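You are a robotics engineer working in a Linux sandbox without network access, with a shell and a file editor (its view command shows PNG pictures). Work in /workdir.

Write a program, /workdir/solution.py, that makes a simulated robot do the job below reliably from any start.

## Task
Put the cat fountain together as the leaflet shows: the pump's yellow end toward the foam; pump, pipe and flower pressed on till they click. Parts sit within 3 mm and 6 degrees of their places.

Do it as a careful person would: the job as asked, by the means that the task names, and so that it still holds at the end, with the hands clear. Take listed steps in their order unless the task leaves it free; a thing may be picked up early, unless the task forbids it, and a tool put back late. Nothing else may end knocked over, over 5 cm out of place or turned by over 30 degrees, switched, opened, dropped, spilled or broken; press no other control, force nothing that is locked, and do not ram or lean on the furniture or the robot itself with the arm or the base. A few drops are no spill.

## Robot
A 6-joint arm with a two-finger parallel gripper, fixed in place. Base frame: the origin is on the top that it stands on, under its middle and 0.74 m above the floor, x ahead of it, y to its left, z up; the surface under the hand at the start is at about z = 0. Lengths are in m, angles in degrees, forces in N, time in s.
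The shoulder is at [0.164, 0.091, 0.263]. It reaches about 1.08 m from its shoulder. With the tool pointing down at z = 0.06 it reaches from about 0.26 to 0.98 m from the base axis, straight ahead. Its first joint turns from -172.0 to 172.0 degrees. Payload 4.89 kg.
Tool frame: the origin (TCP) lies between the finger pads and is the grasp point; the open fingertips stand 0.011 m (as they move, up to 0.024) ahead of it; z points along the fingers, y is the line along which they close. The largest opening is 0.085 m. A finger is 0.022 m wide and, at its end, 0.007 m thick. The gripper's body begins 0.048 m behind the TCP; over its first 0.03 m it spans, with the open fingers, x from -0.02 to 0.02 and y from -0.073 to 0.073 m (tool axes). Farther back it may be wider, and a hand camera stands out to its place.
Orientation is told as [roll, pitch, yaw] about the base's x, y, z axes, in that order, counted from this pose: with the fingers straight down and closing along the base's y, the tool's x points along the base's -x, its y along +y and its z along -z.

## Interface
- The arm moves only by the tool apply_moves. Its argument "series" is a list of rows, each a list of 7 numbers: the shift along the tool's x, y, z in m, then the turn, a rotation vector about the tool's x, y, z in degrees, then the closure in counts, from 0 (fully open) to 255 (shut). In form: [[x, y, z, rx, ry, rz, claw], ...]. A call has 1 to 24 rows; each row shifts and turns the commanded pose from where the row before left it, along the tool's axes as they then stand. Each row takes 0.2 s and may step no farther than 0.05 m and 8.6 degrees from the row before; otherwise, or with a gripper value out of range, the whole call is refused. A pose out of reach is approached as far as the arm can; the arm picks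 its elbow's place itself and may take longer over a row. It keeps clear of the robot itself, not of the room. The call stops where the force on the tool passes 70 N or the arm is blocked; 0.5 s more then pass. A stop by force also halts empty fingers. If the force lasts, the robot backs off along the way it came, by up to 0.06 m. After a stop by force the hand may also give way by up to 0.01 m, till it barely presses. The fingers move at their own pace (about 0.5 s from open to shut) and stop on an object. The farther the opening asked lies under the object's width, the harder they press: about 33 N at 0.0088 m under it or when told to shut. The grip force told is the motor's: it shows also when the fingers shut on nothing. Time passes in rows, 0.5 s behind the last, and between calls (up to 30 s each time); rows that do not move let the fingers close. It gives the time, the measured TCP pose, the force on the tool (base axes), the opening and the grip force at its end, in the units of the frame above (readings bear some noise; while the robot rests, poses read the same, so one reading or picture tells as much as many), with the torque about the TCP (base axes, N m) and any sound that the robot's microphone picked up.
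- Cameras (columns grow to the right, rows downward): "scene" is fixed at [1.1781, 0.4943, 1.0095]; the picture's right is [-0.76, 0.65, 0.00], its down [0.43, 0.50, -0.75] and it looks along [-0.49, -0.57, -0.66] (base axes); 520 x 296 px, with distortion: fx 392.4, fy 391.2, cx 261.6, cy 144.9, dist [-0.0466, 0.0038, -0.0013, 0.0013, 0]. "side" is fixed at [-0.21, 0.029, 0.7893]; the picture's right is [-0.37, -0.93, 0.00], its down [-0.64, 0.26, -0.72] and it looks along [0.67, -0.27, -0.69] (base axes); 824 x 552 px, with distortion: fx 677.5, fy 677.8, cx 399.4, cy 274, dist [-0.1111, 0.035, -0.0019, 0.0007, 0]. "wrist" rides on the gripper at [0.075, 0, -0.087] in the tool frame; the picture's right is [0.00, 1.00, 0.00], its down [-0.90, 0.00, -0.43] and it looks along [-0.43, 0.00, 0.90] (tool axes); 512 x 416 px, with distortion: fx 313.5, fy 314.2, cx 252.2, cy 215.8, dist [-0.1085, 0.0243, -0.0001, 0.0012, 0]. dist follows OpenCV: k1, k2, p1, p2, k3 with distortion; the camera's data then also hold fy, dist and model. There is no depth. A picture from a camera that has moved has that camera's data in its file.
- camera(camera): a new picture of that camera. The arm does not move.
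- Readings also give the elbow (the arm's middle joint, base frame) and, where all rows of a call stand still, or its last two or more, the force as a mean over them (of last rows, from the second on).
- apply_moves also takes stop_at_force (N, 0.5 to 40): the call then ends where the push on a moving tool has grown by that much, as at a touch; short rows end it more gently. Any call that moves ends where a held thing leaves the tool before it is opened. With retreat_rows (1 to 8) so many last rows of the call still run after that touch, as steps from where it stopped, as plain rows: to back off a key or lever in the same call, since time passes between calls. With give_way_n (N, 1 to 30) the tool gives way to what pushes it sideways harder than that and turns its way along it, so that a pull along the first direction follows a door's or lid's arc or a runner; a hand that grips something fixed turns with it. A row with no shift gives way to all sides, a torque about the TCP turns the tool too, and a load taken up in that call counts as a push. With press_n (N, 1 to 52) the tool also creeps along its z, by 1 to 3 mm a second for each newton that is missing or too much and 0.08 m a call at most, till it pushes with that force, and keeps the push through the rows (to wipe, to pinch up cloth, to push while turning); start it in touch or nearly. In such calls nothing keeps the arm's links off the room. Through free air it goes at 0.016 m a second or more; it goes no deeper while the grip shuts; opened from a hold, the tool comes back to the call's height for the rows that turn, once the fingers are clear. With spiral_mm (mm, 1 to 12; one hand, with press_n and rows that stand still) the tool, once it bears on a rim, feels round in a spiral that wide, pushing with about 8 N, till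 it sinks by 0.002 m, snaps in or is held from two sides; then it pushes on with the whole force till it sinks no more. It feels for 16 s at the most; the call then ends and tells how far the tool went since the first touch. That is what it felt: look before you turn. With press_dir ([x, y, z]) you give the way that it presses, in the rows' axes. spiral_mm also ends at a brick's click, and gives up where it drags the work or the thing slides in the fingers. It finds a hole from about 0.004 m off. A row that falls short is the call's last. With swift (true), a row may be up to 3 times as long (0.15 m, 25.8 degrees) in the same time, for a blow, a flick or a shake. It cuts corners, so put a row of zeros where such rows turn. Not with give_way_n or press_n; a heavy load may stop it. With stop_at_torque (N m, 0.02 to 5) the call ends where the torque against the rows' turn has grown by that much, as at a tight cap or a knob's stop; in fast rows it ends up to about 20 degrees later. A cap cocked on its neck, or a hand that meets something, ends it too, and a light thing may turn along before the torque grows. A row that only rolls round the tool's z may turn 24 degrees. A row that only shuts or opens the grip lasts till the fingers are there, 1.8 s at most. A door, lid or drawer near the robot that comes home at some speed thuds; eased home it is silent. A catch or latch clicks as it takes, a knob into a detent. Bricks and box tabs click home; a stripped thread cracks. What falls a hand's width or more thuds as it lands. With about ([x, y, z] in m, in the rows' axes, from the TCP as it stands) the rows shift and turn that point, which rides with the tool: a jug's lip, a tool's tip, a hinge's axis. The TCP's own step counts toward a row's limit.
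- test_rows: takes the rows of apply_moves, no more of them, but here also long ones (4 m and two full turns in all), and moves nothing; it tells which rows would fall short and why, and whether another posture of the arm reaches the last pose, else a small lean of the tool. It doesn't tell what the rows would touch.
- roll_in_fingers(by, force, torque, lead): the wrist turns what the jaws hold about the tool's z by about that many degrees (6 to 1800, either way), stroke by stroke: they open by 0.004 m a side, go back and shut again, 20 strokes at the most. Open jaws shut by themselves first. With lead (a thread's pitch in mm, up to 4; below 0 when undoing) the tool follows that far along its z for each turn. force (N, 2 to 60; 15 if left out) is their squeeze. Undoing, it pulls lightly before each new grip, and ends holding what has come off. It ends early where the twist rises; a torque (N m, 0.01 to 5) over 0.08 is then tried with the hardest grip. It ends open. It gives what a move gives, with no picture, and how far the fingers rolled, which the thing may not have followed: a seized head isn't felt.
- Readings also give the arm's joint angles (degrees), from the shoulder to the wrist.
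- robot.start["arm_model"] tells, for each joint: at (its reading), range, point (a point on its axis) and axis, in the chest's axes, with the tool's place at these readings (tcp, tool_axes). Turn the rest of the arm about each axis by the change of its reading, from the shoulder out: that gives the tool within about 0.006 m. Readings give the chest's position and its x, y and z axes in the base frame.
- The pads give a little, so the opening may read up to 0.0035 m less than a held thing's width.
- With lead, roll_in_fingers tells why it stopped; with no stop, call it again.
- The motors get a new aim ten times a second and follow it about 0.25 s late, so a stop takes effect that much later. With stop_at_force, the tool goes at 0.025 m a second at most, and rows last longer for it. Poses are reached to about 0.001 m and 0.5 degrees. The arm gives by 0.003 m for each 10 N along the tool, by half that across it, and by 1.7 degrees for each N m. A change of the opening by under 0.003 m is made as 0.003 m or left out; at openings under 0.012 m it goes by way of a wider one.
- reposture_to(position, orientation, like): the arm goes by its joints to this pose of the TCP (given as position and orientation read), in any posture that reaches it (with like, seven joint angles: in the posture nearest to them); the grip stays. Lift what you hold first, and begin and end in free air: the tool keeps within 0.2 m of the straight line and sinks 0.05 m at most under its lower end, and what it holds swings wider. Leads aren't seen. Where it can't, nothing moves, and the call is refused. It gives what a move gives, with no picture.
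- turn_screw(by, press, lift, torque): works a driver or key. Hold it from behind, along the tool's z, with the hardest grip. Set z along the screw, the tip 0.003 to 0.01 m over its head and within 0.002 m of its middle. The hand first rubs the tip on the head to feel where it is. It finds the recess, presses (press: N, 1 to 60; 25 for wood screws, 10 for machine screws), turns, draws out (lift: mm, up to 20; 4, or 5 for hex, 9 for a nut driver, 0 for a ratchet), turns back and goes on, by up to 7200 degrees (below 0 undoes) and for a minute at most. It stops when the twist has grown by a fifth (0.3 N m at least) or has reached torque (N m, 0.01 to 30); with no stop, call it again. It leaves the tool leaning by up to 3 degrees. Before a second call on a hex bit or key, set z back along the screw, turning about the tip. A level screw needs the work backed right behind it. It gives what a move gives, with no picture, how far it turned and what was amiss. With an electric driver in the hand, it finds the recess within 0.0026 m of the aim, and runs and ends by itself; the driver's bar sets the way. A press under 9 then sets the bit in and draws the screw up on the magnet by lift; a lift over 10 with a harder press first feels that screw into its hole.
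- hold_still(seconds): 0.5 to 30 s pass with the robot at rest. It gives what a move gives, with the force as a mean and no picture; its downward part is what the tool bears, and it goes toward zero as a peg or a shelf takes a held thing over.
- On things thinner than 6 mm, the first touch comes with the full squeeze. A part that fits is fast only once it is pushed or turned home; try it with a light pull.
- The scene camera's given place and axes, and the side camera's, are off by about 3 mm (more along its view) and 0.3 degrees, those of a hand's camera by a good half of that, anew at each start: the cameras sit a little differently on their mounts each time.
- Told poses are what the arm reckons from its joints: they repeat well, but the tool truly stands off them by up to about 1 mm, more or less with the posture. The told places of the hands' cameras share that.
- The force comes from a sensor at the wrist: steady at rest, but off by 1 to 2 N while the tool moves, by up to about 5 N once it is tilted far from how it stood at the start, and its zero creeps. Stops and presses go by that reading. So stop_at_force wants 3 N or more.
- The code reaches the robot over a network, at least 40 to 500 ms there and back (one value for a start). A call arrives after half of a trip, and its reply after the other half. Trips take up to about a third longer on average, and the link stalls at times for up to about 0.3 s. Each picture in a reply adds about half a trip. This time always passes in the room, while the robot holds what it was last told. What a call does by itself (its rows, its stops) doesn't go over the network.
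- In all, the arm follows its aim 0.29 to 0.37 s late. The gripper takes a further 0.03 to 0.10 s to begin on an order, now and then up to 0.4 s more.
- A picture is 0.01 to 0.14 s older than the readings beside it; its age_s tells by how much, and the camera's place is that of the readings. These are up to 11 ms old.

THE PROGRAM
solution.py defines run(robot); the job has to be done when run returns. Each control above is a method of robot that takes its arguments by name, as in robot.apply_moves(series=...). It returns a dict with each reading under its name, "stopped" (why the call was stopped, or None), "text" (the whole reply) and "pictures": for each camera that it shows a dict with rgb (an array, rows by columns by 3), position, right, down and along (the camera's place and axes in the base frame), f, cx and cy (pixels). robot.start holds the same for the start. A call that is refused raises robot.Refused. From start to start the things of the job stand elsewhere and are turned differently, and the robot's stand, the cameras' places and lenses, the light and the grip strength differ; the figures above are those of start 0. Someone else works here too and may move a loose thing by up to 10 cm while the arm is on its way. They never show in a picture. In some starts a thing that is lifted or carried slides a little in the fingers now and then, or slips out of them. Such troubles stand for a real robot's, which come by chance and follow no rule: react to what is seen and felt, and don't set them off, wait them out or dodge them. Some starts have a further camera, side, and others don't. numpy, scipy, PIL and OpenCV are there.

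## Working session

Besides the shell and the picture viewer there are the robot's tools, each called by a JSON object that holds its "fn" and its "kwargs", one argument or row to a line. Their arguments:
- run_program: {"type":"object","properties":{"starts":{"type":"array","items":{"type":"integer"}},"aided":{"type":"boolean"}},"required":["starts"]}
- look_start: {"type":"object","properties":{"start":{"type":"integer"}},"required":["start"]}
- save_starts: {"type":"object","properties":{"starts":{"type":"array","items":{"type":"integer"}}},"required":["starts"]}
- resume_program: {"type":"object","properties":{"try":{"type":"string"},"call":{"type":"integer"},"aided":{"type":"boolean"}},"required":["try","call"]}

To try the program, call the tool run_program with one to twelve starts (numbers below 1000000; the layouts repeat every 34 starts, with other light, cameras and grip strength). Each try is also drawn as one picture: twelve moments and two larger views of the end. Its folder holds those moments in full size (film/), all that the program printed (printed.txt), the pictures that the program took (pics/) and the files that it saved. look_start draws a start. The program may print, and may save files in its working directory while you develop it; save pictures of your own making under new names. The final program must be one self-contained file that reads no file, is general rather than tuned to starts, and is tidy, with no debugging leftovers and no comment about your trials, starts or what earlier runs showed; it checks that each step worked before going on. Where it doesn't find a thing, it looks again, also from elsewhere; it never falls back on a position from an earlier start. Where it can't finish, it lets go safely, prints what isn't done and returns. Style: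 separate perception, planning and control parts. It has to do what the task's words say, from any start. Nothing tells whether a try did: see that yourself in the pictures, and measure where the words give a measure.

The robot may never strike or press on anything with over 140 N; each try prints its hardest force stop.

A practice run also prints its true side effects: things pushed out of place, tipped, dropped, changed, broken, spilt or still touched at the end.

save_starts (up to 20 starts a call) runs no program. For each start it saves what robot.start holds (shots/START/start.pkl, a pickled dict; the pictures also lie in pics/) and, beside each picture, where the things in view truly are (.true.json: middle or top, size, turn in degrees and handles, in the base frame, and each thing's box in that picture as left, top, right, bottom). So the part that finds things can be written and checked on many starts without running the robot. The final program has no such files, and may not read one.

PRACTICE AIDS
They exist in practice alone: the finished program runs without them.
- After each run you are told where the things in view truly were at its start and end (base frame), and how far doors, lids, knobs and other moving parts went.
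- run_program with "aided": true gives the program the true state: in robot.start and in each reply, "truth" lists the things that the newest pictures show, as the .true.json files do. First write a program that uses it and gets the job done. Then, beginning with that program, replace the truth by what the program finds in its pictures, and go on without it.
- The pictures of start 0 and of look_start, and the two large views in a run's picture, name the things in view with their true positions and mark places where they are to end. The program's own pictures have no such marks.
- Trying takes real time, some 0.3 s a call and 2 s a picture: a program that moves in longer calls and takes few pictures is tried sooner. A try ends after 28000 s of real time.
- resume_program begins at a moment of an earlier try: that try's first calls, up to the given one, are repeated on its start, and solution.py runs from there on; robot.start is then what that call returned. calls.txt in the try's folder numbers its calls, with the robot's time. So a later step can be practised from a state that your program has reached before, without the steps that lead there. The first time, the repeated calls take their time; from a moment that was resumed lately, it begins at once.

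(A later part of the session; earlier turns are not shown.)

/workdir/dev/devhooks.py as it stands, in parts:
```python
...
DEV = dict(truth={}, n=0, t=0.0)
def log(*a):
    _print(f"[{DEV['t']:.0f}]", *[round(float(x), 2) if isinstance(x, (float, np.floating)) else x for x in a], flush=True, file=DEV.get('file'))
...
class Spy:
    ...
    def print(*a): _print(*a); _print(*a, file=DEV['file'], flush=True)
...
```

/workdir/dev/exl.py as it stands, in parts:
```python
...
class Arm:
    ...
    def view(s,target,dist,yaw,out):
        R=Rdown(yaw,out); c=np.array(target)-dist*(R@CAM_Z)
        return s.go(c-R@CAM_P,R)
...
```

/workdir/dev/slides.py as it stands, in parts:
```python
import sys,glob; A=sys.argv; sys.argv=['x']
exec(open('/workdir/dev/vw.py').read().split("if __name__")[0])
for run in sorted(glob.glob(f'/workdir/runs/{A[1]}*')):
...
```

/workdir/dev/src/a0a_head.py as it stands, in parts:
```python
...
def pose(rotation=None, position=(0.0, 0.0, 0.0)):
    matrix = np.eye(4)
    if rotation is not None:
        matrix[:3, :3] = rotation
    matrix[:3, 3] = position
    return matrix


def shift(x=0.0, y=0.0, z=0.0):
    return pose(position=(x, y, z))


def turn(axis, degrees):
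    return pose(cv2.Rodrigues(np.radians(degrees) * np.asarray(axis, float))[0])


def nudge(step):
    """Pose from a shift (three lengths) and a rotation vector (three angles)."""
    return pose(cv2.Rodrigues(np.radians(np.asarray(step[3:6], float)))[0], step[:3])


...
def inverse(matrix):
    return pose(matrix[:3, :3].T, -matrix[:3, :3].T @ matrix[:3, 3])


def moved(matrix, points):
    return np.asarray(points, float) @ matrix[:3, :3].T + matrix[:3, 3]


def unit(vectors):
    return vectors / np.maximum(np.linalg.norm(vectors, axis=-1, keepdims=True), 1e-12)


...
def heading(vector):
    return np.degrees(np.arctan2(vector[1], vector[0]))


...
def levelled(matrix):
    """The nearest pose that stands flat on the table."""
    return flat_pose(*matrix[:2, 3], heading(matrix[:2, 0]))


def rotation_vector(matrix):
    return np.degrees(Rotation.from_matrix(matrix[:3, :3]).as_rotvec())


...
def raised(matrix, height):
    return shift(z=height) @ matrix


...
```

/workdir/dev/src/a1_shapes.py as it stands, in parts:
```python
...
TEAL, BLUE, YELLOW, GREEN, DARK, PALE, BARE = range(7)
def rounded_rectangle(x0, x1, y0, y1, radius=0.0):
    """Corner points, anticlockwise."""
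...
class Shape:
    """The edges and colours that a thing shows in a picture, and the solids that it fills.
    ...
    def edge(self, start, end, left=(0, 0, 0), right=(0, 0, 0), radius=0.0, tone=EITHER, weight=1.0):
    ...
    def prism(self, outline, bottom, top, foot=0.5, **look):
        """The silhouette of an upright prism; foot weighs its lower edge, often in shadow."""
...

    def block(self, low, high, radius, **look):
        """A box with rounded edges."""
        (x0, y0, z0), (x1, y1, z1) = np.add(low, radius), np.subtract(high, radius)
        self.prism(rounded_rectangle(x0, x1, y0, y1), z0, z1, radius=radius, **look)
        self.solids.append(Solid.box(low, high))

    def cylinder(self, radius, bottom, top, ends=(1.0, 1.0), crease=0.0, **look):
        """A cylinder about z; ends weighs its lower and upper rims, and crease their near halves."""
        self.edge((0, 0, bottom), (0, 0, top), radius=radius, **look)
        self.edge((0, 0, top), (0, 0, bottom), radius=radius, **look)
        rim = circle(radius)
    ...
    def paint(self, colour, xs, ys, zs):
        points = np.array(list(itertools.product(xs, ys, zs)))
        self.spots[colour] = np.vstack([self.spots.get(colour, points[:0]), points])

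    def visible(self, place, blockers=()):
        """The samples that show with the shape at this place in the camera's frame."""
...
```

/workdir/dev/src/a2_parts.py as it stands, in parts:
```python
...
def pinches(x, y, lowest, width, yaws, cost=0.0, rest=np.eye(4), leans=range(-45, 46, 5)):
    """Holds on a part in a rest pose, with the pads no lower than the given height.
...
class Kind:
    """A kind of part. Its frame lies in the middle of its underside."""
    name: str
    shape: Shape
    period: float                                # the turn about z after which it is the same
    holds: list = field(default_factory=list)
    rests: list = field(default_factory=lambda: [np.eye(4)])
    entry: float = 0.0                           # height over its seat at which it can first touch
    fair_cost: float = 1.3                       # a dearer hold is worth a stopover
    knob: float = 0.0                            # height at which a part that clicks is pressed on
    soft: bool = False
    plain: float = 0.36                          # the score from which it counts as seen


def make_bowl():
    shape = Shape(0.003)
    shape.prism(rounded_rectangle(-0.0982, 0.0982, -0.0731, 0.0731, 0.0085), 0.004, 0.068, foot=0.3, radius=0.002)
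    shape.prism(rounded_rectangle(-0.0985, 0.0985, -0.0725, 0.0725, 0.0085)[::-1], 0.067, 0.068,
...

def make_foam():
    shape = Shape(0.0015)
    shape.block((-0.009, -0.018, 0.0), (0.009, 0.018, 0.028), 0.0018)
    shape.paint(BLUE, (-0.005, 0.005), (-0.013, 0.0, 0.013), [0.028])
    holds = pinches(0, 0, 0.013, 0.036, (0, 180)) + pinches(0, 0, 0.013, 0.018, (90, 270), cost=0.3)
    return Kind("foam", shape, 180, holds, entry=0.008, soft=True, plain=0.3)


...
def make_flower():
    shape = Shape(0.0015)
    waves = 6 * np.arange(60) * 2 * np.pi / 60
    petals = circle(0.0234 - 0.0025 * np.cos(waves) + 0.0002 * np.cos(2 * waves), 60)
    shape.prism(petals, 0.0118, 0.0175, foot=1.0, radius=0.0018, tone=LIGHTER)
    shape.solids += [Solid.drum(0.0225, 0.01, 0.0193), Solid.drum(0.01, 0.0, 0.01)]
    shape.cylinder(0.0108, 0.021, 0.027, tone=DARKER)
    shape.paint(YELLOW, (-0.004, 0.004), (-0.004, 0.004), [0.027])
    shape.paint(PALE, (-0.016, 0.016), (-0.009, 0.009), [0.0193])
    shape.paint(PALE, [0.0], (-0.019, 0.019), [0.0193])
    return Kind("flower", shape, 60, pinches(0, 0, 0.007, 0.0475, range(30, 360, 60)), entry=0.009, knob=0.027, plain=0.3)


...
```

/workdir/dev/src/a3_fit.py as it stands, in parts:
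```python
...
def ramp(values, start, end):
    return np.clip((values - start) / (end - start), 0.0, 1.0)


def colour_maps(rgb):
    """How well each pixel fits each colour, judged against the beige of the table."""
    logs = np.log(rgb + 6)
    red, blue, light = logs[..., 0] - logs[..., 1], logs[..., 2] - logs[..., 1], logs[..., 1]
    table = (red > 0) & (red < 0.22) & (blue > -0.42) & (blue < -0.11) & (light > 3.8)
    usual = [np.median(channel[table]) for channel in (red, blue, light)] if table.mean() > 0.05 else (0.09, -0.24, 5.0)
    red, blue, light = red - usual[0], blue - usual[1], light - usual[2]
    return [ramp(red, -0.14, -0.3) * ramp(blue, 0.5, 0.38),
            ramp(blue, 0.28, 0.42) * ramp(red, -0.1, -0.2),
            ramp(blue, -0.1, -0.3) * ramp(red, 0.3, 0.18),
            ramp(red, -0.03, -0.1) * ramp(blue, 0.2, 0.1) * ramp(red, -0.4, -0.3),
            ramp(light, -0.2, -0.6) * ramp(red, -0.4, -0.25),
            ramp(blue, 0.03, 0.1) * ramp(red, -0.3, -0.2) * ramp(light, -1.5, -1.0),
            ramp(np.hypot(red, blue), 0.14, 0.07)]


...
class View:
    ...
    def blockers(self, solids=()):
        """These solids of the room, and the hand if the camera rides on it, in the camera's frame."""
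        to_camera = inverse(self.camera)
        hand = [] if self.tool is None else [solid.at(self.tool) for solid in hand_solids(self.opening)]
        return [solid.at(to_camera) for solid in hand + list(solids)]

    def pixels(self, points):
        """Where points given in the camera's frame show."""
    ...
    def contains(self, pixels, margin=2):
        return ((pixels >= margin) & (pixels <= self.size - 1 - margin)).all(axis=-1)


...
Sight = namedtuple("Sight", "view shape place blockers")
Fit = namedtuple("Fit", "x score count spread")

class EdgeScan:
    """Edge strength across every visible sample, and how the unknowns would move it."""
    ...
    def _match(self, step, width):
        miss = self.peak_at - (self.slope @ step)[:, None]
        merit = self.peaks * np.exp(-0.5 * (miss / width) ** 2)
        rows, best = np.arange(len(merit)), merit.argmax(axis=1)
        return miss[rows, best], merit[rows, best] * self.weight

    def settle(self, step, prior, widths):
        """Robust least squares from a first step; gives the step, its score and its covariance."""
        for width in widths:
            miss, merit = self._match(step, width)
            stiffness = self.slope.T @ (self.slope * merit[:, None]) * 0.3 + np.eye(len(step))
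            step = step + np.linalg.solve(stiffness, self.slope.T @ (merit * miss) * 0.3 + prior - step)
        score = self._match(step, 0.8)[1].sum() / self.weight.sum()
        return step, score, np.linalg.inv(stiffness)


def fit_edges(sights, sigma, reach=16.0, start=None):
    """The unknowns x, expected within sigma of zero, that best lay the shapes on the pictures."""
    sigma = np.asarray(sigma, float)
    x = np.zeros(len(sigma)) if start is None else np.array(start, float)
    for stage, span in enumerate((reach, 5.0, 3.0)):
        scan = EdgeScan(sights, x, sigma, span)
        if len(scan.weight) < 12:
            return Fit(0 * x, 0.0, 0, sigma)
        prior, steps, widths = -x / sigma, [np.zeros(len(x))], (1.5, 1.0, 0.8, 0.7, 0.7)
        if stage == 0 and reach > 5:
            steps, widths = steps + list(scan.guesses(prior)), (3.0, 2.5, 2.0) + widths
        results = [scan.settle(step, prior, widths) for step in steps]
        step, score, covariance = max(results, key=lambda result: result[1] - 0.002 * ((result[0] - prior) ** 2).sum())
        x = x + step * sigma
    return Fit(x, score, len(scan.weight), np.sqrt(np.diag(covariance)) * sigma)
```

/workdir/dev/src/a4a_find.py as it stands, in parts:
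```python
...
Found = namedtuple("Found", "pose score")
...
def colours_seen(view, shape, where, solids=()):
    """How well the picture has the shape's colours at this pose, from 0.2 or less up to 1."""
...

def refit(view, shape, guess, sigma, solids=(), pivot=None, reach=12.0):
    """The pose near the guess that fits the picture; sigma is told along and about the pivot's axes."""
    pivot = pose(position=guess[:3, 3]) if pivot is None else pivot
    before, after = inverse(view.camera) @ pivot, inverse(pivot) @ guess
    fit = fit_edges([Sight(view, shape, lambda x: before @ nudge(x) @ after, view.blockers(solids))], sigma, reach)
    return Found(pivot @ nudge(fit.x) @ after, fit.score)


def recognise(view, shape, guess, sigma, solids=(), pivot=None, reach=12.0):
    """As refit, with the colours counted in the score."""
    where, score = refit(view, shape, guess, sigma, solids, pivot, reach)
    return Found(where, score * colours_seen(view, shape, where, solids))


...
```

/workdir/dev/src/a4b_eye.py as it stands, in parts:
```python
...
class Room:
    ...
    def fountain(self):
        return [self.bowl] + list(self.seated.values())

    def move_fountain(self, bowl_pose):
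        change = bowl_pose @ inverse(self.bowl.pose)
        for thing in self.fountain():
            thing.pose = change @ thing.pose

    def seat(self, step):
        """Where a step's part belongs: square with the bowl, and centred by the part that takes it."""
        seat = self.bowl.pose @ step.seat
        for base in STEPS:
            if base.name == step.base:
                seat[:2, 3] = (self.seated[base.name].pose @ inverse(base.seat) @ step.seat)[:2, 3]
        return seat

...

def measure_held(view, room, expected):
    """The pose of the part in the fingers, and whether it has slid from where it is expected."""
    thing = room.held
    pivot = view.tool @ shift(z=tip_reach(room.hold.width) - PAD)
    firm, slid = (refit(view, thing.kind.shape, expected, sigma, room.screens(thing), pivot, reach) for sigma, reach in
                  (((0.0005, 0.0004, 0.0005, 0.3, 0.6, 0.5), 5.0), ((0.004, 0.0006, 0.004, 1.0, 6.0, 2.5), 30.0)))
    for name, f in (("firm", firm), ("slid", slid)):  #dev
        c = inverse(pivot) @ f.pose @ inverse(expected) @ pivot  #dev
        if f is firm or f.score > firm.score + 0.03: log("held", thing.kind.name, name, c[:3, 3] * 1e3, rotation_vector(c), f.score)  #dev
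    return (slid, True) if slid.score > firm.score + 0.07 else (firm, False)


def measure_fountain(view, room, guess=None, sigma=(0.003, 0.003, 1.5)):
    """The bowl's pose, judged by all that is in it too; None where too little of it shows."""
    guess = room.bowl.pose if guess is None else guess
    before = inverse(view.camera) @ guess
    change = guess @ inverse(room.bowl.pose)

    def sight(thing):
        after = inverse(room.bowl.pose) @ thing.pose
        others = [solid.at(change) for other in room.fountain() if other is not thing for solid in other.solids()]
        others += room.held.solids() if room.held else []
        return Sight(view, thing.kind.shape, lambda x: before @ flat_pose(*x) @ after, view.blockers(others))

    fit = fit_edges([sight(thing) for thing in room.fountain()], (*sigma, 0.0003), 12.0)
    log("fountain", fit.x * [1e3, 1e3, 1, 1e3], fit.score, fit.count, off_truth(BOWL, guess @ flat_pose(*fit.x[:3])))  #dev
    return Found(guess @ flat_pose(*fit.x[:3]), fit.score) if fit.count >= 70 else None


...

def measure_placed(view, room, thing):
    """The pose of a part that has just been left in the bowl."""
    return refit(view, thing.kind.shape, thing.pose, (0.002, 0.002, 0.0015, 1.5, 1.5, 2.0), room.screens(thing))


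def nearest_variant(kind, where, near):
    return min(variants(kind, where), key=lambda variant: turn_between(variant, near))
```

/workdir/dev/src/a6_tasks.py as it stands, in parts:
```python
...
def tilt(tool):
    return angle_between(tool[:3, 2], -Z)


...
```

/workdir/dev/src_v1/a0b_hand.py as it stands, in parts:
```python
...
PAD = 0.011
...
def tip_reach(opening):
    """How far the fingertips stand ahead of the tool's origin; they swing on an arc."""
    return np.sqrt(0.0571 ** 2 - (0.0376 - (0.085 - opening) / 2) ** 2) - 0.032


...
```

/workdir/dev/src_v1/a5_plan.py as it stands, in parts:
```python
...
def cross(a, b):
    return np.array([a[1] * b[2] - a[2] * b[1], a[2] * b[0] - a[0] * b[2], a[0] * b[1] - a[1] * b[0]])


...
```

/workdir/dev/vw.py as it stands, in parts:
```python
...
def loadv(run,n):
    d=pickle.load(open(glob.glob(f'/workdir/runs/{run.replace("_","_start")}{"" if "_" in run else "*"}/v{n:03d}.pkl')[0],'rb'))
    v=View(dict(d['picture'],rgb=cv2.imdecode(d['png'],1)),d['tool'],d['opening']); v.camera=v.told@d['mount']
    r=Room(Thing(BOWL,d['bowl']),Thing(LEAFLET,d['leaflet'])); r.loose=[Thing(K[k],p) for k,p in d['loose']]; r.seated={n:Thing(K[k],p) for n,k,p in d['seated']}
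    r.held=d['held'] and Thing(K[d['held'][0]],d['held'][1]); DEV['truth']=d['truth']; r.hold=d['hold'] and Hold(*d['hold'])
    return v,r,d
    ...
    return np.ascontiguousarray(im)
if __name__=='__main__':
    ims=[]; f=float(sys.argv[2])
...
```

```bash
cd /workdir/dev; python3 - <<'E'
def sub(p,a,b):
    s=open(p).read(); assert a in s,(p,a); open(p,'w').write(s.replace(a,b))
# shapes
sub('src/a1_shapes.py','''        self.prism(rounded_rectangle(x0, x1, y0, y1), z0, z1, radius=radius, **look)
''','''        self.prism(rounded_rectangle(x0, x1, y0, y1), z0, z1, radius=radius, **look)
        out = 0.7 * radius
        corners = rounded_rectangle(x0 - out, x1 + out, y0 - out, y1 + out)
        for a, b in zip(corners, np.roll(corners, -1, axis=0)):
            inward = np.cross(Z, unit(np.r_[b - a, 0.0]))
            self.edge((*a, z1 + out), (*b, z1 + out), Z, unit(inward + 0.2 * Z), weight=crease)
''')
sub('src/a1_shapes.py','''radius, **look):
        """A box with rounded edges."""''','''radius, crease=0.0, **look):
        """A box with rounded edges; crease weighs those between its top and the sides that show."""''')
sub('src/a2_parts.py','''def make_foam():
    shape = Shape(0.0015)
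    shape.block((-0.009, -0.018, 0.0), (0.009, 0.018, 0.028), 0.0018)
    shape.paint(BLUE, (-0.005, 0.005), (-0.013, 0.0, 0.013), [0.028])
''','''def foam_shape(thickness=0.018, width=0.036):
    shape = Shape(0.0015)
    shape.block((-thickness / 2, -width / 2, 0.0), (thickness / 2, width / 2, 0.028), 0.0018, crease=0.6)
    shape.paint(BLUE, (-0.005, 0.005), (-0.012, 0.0, 0.012), [0.028])
    return shape


def make_foam():
''')
sub('src/a2_parts.py','Kind("foam", shape,','Kind("foam", foam_shape(),')
sub('src/a2_parts.py','''    return Kind("flower", shape, 60, pinches(0, 0, 0.007, 0.0475, range(30, 360, 60)), entry''','''    return Kind("flower", shape, 60, pinches(0, 0, 0.007, 0.054, range(0, 360, 30)), entry''')
# fit tolerance
sub('src/a3_fit.py','''    def settle(self, step, prior, widths):
        """Robust least squares from a first step; gives the step, its score and its covariance."""
        for width in widths:
            miss, merit = self._match(step, width)
            stiffness = self.slope.T @ (self.slope * merit[:, None]) * 0.3 + np.eye(len(step))
            step = step + np.linalg.solve(stiffness, self.slope.T @ (merit * miss) * 0.3 + prior - step)
        score = self._match(step, 0.8)[1].sum() / self.weight.sum()
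        return step, score, np.linalg.inv(stiffness)
''','''    def settle(self, step, prior, widths, slack):
        """Robust least squares from a first step; gives the step and its score."""
        for width in widths:
            miss, merit = self._match(step, width * slack)
            merit = 0.3 * merit / slack ** 2
            stiffness = self.slope.T @ (self.slope * merit[:, None]) + np.eye(len(step))
            step = step + np.linalg.solve(stiffness, self.slope.T @ (merit * miss) + prior - step)
        return step, self._match(step, 0.8 * slack)[1].sum() / self.weight.sum()
''')
s=open('src/a3_fit.py').read(); s=s[:s.index('def fit_edges')]+'''def fit_edges(sights, sigma, reach=16.0, slack=1.0):
    """The unknowns x, expected within sigma of zero, that best lay the shapes on the pictures.

    Edges are sought up to reach pixels away, and may miss the shapes by about slack pixels.
    """
    sigma, x = np.asarray(sigma, float), np.zeros(len(sigma))
    for stage, span in enumerate((reach, 5.0 * slack, 3.0 * slack)):
        scan = EdgeScan(sights, x, sigma, span)
        if len(scan.weight) < 12:
            return Fit(0 * x, 0.0, 0)
        prior, steps, widths = -x / sigma, [0 * x], (1.5, 1.0, 0.8, 0.7, 0.7)
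        if stage == 0 and reach > 5 * slack:
            steps, widths = steps + list(scan.guesses(prior)), (3.0, 2.5, 2.0) + widths
        results = [scan.settle(step, prior, widths, slack) for step in steps]
        step, score = max(results, key=lambda result: result[1] - 0.002 * ((result[0] - prior) ** 2).sum())
        x = x + step * sigma
    return Fit(x, score, len(scan.weight))


'''
s=s.replace('"x score count spread"','"x score count"')
s=s.replace('''    red, blue, light = red - usual[0], blue - usual[1], light - usual[2]
''','''    red, blue, light = red - usual[0], blue - usual[1], light - usual[2]
    red_around, blue_around = surroundings(red), surroundings(blue)
''').replace('''            ramp(np.hypot(red, blue), 0.14, 0.07)]''','''            ramp(np.hypot(red - red_around, blue - blue_around), 0.12, 0.06)
            * ramp(np.hypot(red_around, 0.5 * blue_around), 0.16, 0.11)]''').replace('''def colour_maps''','''def surroundings(channel):
    """The median over a wide patch round each pixel."""
    coarse = ndimage.median_filter(channel[4::8, 4::8], 13, mode="reflect")
    return cv2.resize(coarse, channel.shape[::-1])


def colour_maps''')
open('src/a3_fit.py','w').write(s)
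sub('src/a4a_find.py','pivot=None, reach=12.0):\n    """The pose near','pivot=None, reach=12.0, slack=1.0):\n    """The pose near')
sub('src/a4a_find.py','''    fit = fit_edges([Sight(view, shape, lambda x: before @ nudge(x) @ after, view.blockers(solids))], sigma, reach)
''','''    sight = Sight(view, shape, lambda x: before @ nudge(x) @ after, view.blockers(solids))
    fit = fit_edges([sight], sigma, reach, slack)
''')
sub('src/a4a_find.py','''def recognise(view, shape, guess, sigma, solids=(), pivot=None, reach=12.0):
    """As refit, with the colours counted in the score."""
    where, score = refit(view, shape, guess, sigma, solids, pivot, reach)
    return Found(where, score * colours_seen(view, shape, where, solids))
''','''def share_seen(view, shape, where, solids=()):
    """How much of a shape's outline at this pose is in the picture and not hidden."""
    place = inverse(view.camera) @ where
    points = shape.visible(place, view.blockers(solids))[1]
    return view.contains(view.pixels(moved(place, points))).sum() / max(1, len(shape.visible(place)[0]))


def recognise(view, shape, guess, sigma, solids=(), pivot=None, reach=12.0):
    """As refit, but the score also counts the colours, and how much of the shape shows."""
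    where, score = refit(view, shape, guess, sigma, solids, pivot, reach)
    share = min(1.0, share_seen(view, shape, where, solids) / 0.6)
    return Found(where, score * share * colours_seen(view, shape, where, solids))
''')
sub('src/a4b_eye.py','''        change = bowl_pose @ inverse(self.bowl.pose)
        for thing in self.fountain():
            thing.pose = change @ thing.pose
''','''        before, self.bowl.pose = inverse(self.bowl.pose), levelled(bowl_pose)
        for thing in self.seated.values():
            thing.pose = self.bowl.pose @ before @ thing.pose
''')
s=open('src/a4b_eye.py').read()
a=s.index('def measure_held'); b=s.index('def measure_fountain')
s=s[:a]+'''# How a part may lie in the fingers: held fast, sagged under its weight, or pushed askew. Each has
# its sigma, the reach of its fit, and the gain in score by which it has to beat the ones before.
HELD = (((0.0006, 0.0007, 0.0004, 0.3, 0.6, 0.6), 8.0, 0.0),
        ((0.0008, 0.0007, 0.005, 0.4, 1.5, 0.8), 30.0, 0.05),
        ((0.004, 0.001, 0.005, 1.5, 8.0, 3.0), 30.0, 0.1))


def measure_held(view, room, expected):
    """The pose of the part in the fingers, and whether it has slid from where it is expected."""
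    thing, closing = room.held, view.tool[:3, 1]
    shape = thing.kind.shape
    if thing.kind.soft:
        across = abs(closing @ expected[:3, 1]) > 0.7
        shape = foam_shape(width=view.opening) if across else foam_shape(thickness=view.opening)
    level = unit(cross(closing, -Z))
    pads = moved(view.tool, (0.0, 0.0, tip_reach(room.hold.width) - PAD))
    pivot = pose(np.column_stack([level, closing, cross(level, closing)]), pads)
    best, slid = None, False
    for sigma, reach, gain in HELD:
        found = refit(view, shape, expected, sigma, room.screens(thing), pivot, reach, slack=1.6)
        c = inverse(pivot) @ found.pose @ inverse(expected) @ pivot  #dev
        if best is None or found.score > best.score + 0.6 * gain: log("held", thing.kind.name, ["firm", "slid", "slidfree"][round(gain * 20)], c[:3, 3] * 1e3, rotation_vector(c), found.score)  #dev
        if best is None or found.score > best.score + gain:
            best, slid = found, best is not None
    return best, slid


'''+s[b:]
a=s.index('def measure_placed'); b=s.index('def nearest_variant')
s=s[:a]+'''def measure_placed(view, room, thing, seat):
    """Fits of a part that was left in the bowl: one flat on its seat, and the best one with any tilt."""
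    shape, screens = thing.kind.shape, room.screens(thing)
    flat = refit(view, shape, seat, (0.0015, 0.0015, 0.0003, 0.1, 0.1, 1.5), screens, slack=1.3)
    flat = Found(raised(levelled(flat.pose), seat[2, 3]), flat.score)
    return flat, measure_askew(view, room, thing)


def measure_askew(view, room, thing):
    """The pose of a part that may lean on something."""
    middle = shift(*thing.kind.shape.samples[:, :3].mean(axis=0))
    lean = min(20.0, np.degrees(0.006 / thing.kind.radius))
    guesses = [thing.pose @ middle @ turn(axis, angle) @ inverse(middle)
               for axis, angle in ((X, 0), (X, lean), (X, -lean), (Y, lean), (Y, -lean))]
    return max((refit(view, thing.kind.shape, guess, (0.003, 0.003, 0.002, lean / 3, lean / 3, 4.0), room.screens(thing),
                      pose(position=(guess @ middle)[:3, 3]), 16.0, 1.3) for guess in guesses),
               key=lambda found: found.score)


'''+s[b:]
open('src/a4b_eye.py','w').write(s)
sub('src/a2_parts.py','''counts as seen
''','''counts as seen

    @cached_property
    def radius(self):
        return np.linalg.norm(self.shape.samples[:, :2], axis=1).max()
''')
E
cat > t_held.py <<'E'
import sys,glob; A=sys.argv; sys.argv=['x']
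exec(open('/workdir/dev/vw.py').read().split("if __name__")[0])
for run in A[2:]:
  for path in sorted(glob.glob('/workdir/runs/'+run.replace('_','_start')+'*')):
    run=path.split('/')[-1].replace('_start','_'); print('==',run); prev=False
    for f in sorted(glob.glob(path+'/v*.pkl')):
        n=int(f[-7:-4]); v,r,d=loadv(run,n)
        if not r.held or r.held.kind.name not in A[1]: prev=False; continue
        if not prev: grasp=r.hold.tool; k=0
        prev=True; k+=1
        if k>3: continue
        DEV['t']=n; f,slid=measure_held(v,r,v.tool@inverse(grasp))
        if slid: grasp=inverse(f.pose)@v.tool
E
python3 t_held.py foam,pump 008 009 | cut -c1-100 | head -120; python3 - <<'E'
import sys; sys.argv=['x']
exec(open('/workdir/dev/vw.py').read().split("if __name__")[0])
for run in ('009_37','009_38','009_40'):
    v,r,d=loadv(run,5); print(r.leaflet.pose[:2,3].round(4)*1e3,heading(r.leaflet.pose[:2,0]), moved(r.leaflet.pose,(0,-.02,0))*1e3)
E
```

```text
== 008_36
[9] held pump firm [0.03 0.48 0.3 ] [-0.02 -0.14  0.08] 0.58
[9] held pump slid [-0.34  0.4   1.03] [-0.03 -0.8   0.05] 0.62
[10] held pump firm [-0.73  0.79 -0.01] [-0.01  0.03 -0.09] 0.64
[11] held pump firm [-0.84  0.71 -0.09] [-0.02  0.01 -0.06] 0.56
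[16] held foam firm [-0.26  0.8  -0.03] [ 0.01 -0.23 -0.01] 0.69
[16] held foam slid [-0.19  0.78 -0.02] [ 0.01 -1.15 -0.01] 0.73
[16] held foam slidfree [ 0.1   0.9  -0.28] [ 0.27 -2.46 -0.08] 0.78
[17] held foam firm [0.05 0.62 0.06] [ 0.01 -0.04 -0.  ] 0.61
[17] held foam slidfree [ 1.09  0.85 -0.75] [ 0.32 -2.44  0.09] 0.67
[18] held foam firm [0.26 0.25 0.1 ] [-0.01 -0.03  0.02] 0.48
[18] held foam slid [0.13 0.23 0.5 ] [-0.02 -0.57  0.03] 0.56
[18] held foam slidfree [0.45 0.74 0.31] [ 0.31 -3.63 -0.01] 0.62
== 009_37
[14] held pump firm [-0.5  -0.26 -0.12] [ 0.01 -0.13 -0.08] 0.68
[15] held pump firm [-0.77 -0.08 -0.31] [ 0.01 -0.11 -0.1 ] 0.72
[16] held pump firm [-0.63  0.11 -0.07] [ 0.02 -0.29 -0.18] 0.51
[16] held pump slid [-0.73  0.12 -0.86] [ 0.01 -0.11 -0.26] 0.65
[22] held foam firm [-0.67  0.05 -0.23] [-0.   -0.24  0.01] 0.7
[22] held foam slid [-0.07  0.07 -1.03] [-0.01 -1.07  0.02] 0.76
[23] held foam firm [ 0.   -0.22 -0.05] [ 0.01 -0.06  0.  ] 0.56
[23] held foam slid [ 0.08 -0.2  -1.82] [ 0.02  1.2  -0.  ] 0.6
[23] held foam slidfree [-0.35 -0.26 -1.42] [0.12 3.52 0.17] 0.7
[24] held foam firm [-0.33 -0.   -0.18] [-0.   -0.05  0.01] 0.49
[24] held foam slidfree [1.37 0.   0.63] [-0.1  -4.78  0.4 ] 0.69
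[30] held foam firm [-0.62 -0.15 -0.18] [ 0.01 -0.29 -0.01] 0.7
[30] held foam slid [-0.19 -0.13 -0.75] [ 0.01 -1.38  0.  ] 0.77
[31] held foam firm [-0.18  0.04 -0.11] [-0.   -0.11 -0.  ] 0.62
[31] held foam slid [ 0.19  0.03 -0.66] [ 0.   -0.45 -0.03] 0.65
[31] held foam slidfree [ 1.06  0.02 -1.69] [ 0.03 -1.55 -0.22] 0.69
[32] held foam firm [-0.13  0.   -0.1 ] [-0.   -0.1   0.01] 0.43
[32] held foam slid [ 0.13 -0.   -0.45] [ 0.01 -0.57 -0.02] 0.49
[32] held foam slidfree [ 0.81  0.05 -2.11] [-0.25 -6.81  0.81] 0.57
[38] held foam firm [ 0.2  -0.13  0.14] [ 0.01 -0.15 -0.02] 0.69
[38] held foam slid [ 0.01 -0.12  0.67] [ 0.02 -1.02 -0.02] 0.76
[38] held foam slidfree [ 0.87 -0.14 -0.2 ] [ 0.08 -2.83  0.06] 0.83
[39] held foam firm [-0.3   0.1  -0.15] [-0.   -0.13 -0.  ] 0.5
[39] held foam slid [ 0.18  0.08 -1.61] [-0.02  0.03  0.05] 0.59
[39] held foam slidfree [-1.71  0.06 -0.13] [-0.11  4.36  0.31] 0.69
[40] held foam firm [-0.23 -0.   -0.15] [-0.   -0.11 -0.  ] 0.49
[40] held foam slid [-0.04 -0.    1.18] [ 0.01  0.37 -0.02] 0.54
[40] held foam slidfree [ 1.85 -0.    0.48] [ 0.06 -7.05 -0.23] 0.72
[46] held foam firm [-0.56 -0.62 -0.15] [-0.   -0.24 -0.02] 0.74
[46] held foam slid [-0.22 -0.65 -0.58] [-0.01 -1.05 -0.05] 0.78
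[46] held foam slidfree [ 0.18 -0.77 -0.95] [-0.2  -2.3  -0.27] 0.81
[47] held foam firm [-0.68  0.15 -0.25] [-0.01 -0.22  0.01] 0.51
[47] held foam slid [ 0.06  0.11 -3.61] [-0.02  0.84  0.04] 0.61
[47] held foam slidfree [ 1.    0.13 -2.61] [-0.13 -2.77  0.2 ] 0.69
[48] held foam firm [-0.19 -0.   -0.11] [ 0.   -0.03 -0.  ] 0.52
[48] held foam slidfree [ 2.16  0.   -2.2 ] [ -0.03 -11.91   0.17] 0.61
[54] held foam firm [-0.15 -0.2  -0.04] [ 0.   -0.1   0.02] 0.7
[54] held foam slidfree [ 1.1  -0.56 -1.22] [-0.41 -2.64  0.22] 0.8
[55] held foam firm [-0.13 -0.09 -0.12] [0.   0.02 0.02] 0.54
[55] held foam slidfree [ 2.15 -0.15 -2.66] [ 0.05 -2.73  0.26] 0.69
[56] held foam firm [-0.02 -0.   -0.03] [-0.   -0.03  0.01] 0.64
[64] held foam firm [-0.33 -0.   -0.13] [-0.   -0.03  0.01] 0.26
[64] held foam slid [-0.18  0.   -5.45] [ 0.01 -0.14 -0.05] 0.39
[65] held foam firm [ 0.01 -0.    0.  ] [-0. -0.  0.] 0.01
[65] held foam slid [0.58 0.01 7.22] [-0.    0.46  0.  ] 0.39
[65] held foam slidfree [-4.54  0.   -8.85] [ 0.06  0.88 -0.19] 0.75
[66] held foam firm [-0.11  0.   -0.07] [-0.    0.2   0.01] 0.34
[66] held foam slid [ 0.21 -0.05  8.19] [-0.02 -0.07  0.08] 0.47
[66] held foam slidfree [-0.17 -0.    6.78] [ 0.03 16.17  0.08] 0.73
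== 009_38
[9] held pump firm [-0.63  0.39 -0.38] [ 0.   -0.15  0.13] 0.64
[10] held pump firm [-0.36 -0.58 -0.18] [ 0.01 -0.1   0.02] 0.63
[11] held pump firm [-0.41 -0.15 -0.21] [ 0.02 -0.12 -0.01] 0.45
[15] held foam firm [-0.12  0.59  0.01] [-0.   -0.02  0.01] 0.25
[15] held foam slid [0.07 0.58 5.34] [ 0.   -0.68  0.  ] 0.78
[16] held foam firm [-0.19 -0.13 -0.12] [ 0.01 -0.11  0.  ] 0.66
[17] held foam firm [-0.13  0.13 -0.07] [-0.01 -0.13  0.01] 0.6
[17] held foam slidfree [ 1.61  0.47 -2.53] [-0.56 -1.24 -0.21] 0.67
[30] held foam firm [-0.03  0.08  0.02] [-0.01 -0.12  0.06] 0.7
[30] held foam slidfree [ 1.08  0.07 -1.01] [-0.08 -2.67  0.23] 0.8
[31] held foam firm [-0.22 -0.12 -0.06] [-0.   -0.17  0.04] 0.62
[32] held foam firm [-0.04  0.11 -0.05] [-0.01 -0.12  0.04] 0.47
[32] held foam slidfree [ 1.51  0.39 -2.  ] [-0.35 -2.08  0.39] 0.62
== 009_39
[10] held pump firm [-0.12  0.43 -0.08] [0.02 0.01 0.11] 0.66
[11] held pump firm [0.1  0.53 0.08] [ 0.    0.06 -0.04] 0.67
[12] held pump firm [-0.42  0.3  -0.14] [ 0.02 -0.11 -0.08] 0.57
[16] held foam firm [-0.18  0.18 -0.01] [-0.01 -0.06  0.02] 0.65
[16] held foam slidfree [-2.17  0.21  1.05] [-0.1   2.9  -0.06] 0.75
[17] held foam firm [-0.08 -0.01 -0.01] [ 0.01  0.02 -0.03] 0.6
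[17] held foam slid [-0.04  0.53 -0.1 ] [ 0.    0.43 -0.02] 0.64
[17] held foam slidfree [-0.93  0.54  0.19] [ 0.03  3.23 -0.29] 0.7
[18] held foam firm [-0.23  0.16 -0.13] [ 0.   -0.   -0.02] 0.38
[18] held foam slid [-0.07  0.15 -0.61] [-0.    0.52 -0.01] 0.42
[18] held foam slidfree [-0.55  0.22 -0.46] [-0.    3.25 -0.21] 0.51
== 009_40
[14] held pump firm [-0.01  0.01  0.06] [ 0.01  0.63 -0.03] 0.7
[14] held pump slid [-0.07  0.03  0.17] [ 0.01  1.34 -0.07] 0.74
[15] held pump firm [ 0.33  0.17 -0.09] [ 0.    0.7  -0.02] 0.64
[15] held pump slid [ 0.59  0.17 -0.48] [-0.    1.54 -0.02] 0.71
[16] held pump firm [ 0.3   0.02 -0.  ] [-0.01  0.2   0.01] 0.68
[23] held foam firm [0.   0.13 0.05] [-0.01 -0.17  0.02] 0.7
[23] held foam slid [-0.02  0.11  0.23] [-0.02 -1.02  0.04] 0.74
[23] held foam slidfree [ 0.76  0.12 -0.57] [-0.09 -2.77  0.13] 0.8
[24] held foam firm [ 0.09 -0.32  0.05] [ 0.02  0.03 -0.05] 0.57
[24] held foam slid [ 0.09 -0.26 -1.08] [0.02 0.79 0.  ] 0.68
[25] held foam firm [ 0.17 -0.51  0.09] [-0.01 -0.02  0.02] 0.52
[34] held foam firm [0.34 0.09 0.17] [-0.01 -0.08  0.02] 0.67
[34] held foam slid [0.09 0.06 0.84] [-0.01 -0.76  0.03] 0.73
[34] held foam slidfree [ 1.22  0.1  -0.33] [-0.07 -2.79  0.09] 0.81
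[35] held foam firm [ 0.32 -0.06  0.12] [ 0.    0.19 -0.  ] 0.68
[35] held foam slid [-0.05 -0.08  0.59] [0.01 0.85 0.  ] 0.72
[35] held foam slidfree [-0.6  -0.1   1.13] [0.03 2.28 0.14] 0.75
[36] held foam firm [ 0.35 -0.31  0.13] [ 0.01 -0.06  0.02] 0.67
[47] held foam firm [0.76 0.06 0.28] [ 0.02  0.06 -0.  ] 0.38
[47] held foam slid [-0.28 -0.12 -9.26] [ 0.02  0.21 -0.05] 0.51
[47] held foam slidfree [ 2.7   0.65 -2.7 ] [ 0.33 12.54  0.47] 0.61
[48] held foam firm [-0.19 -0.09 -0.11] [ 0.01  0.06 -0.03] 0.6
[48] held foam slidfree [-2.4  -0.12  1.9 ] [ 0.21 16.24 -0.08] 0.73
[49] held foam firm [0.24 0.33 0.15] [ 0.02  0.07 -0.04] 0.71
[49] held foam slid [-0.17  0.28  1.01] [ 0.02  0.34 -0.02] 0.76
[54] held foam firm [-0.39  0.03 -0.13] [ 0.   -0.11 -0.01] 0.39
[54] held foam slid [ 0.04  0.14 -2.63] [-0.03  0.16  0.06] 0.53
[55] held foam firm [-0.01 -0.47 -0.06] [0.   0.04 0.  ] 0.6
[56] held foam firm [-0.07 -0.68 -0.05] [ 0.02 -0.03 -0.05] 0.6
[63] held foam firm [0.48 0.05 0.26] [-0.   -0.15  0.01] 0.62
[ 511.6 -620.9] 178.03937104133726 [ 512.28 -600.93    0.  ]
[ 518.  -677.5] 179.29046145117323 [ 518.23 -657.45    0.  ]
[ 535.3 -593.9] -179.4034898479017 [ 535.13 -573.94    0.  ]
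```

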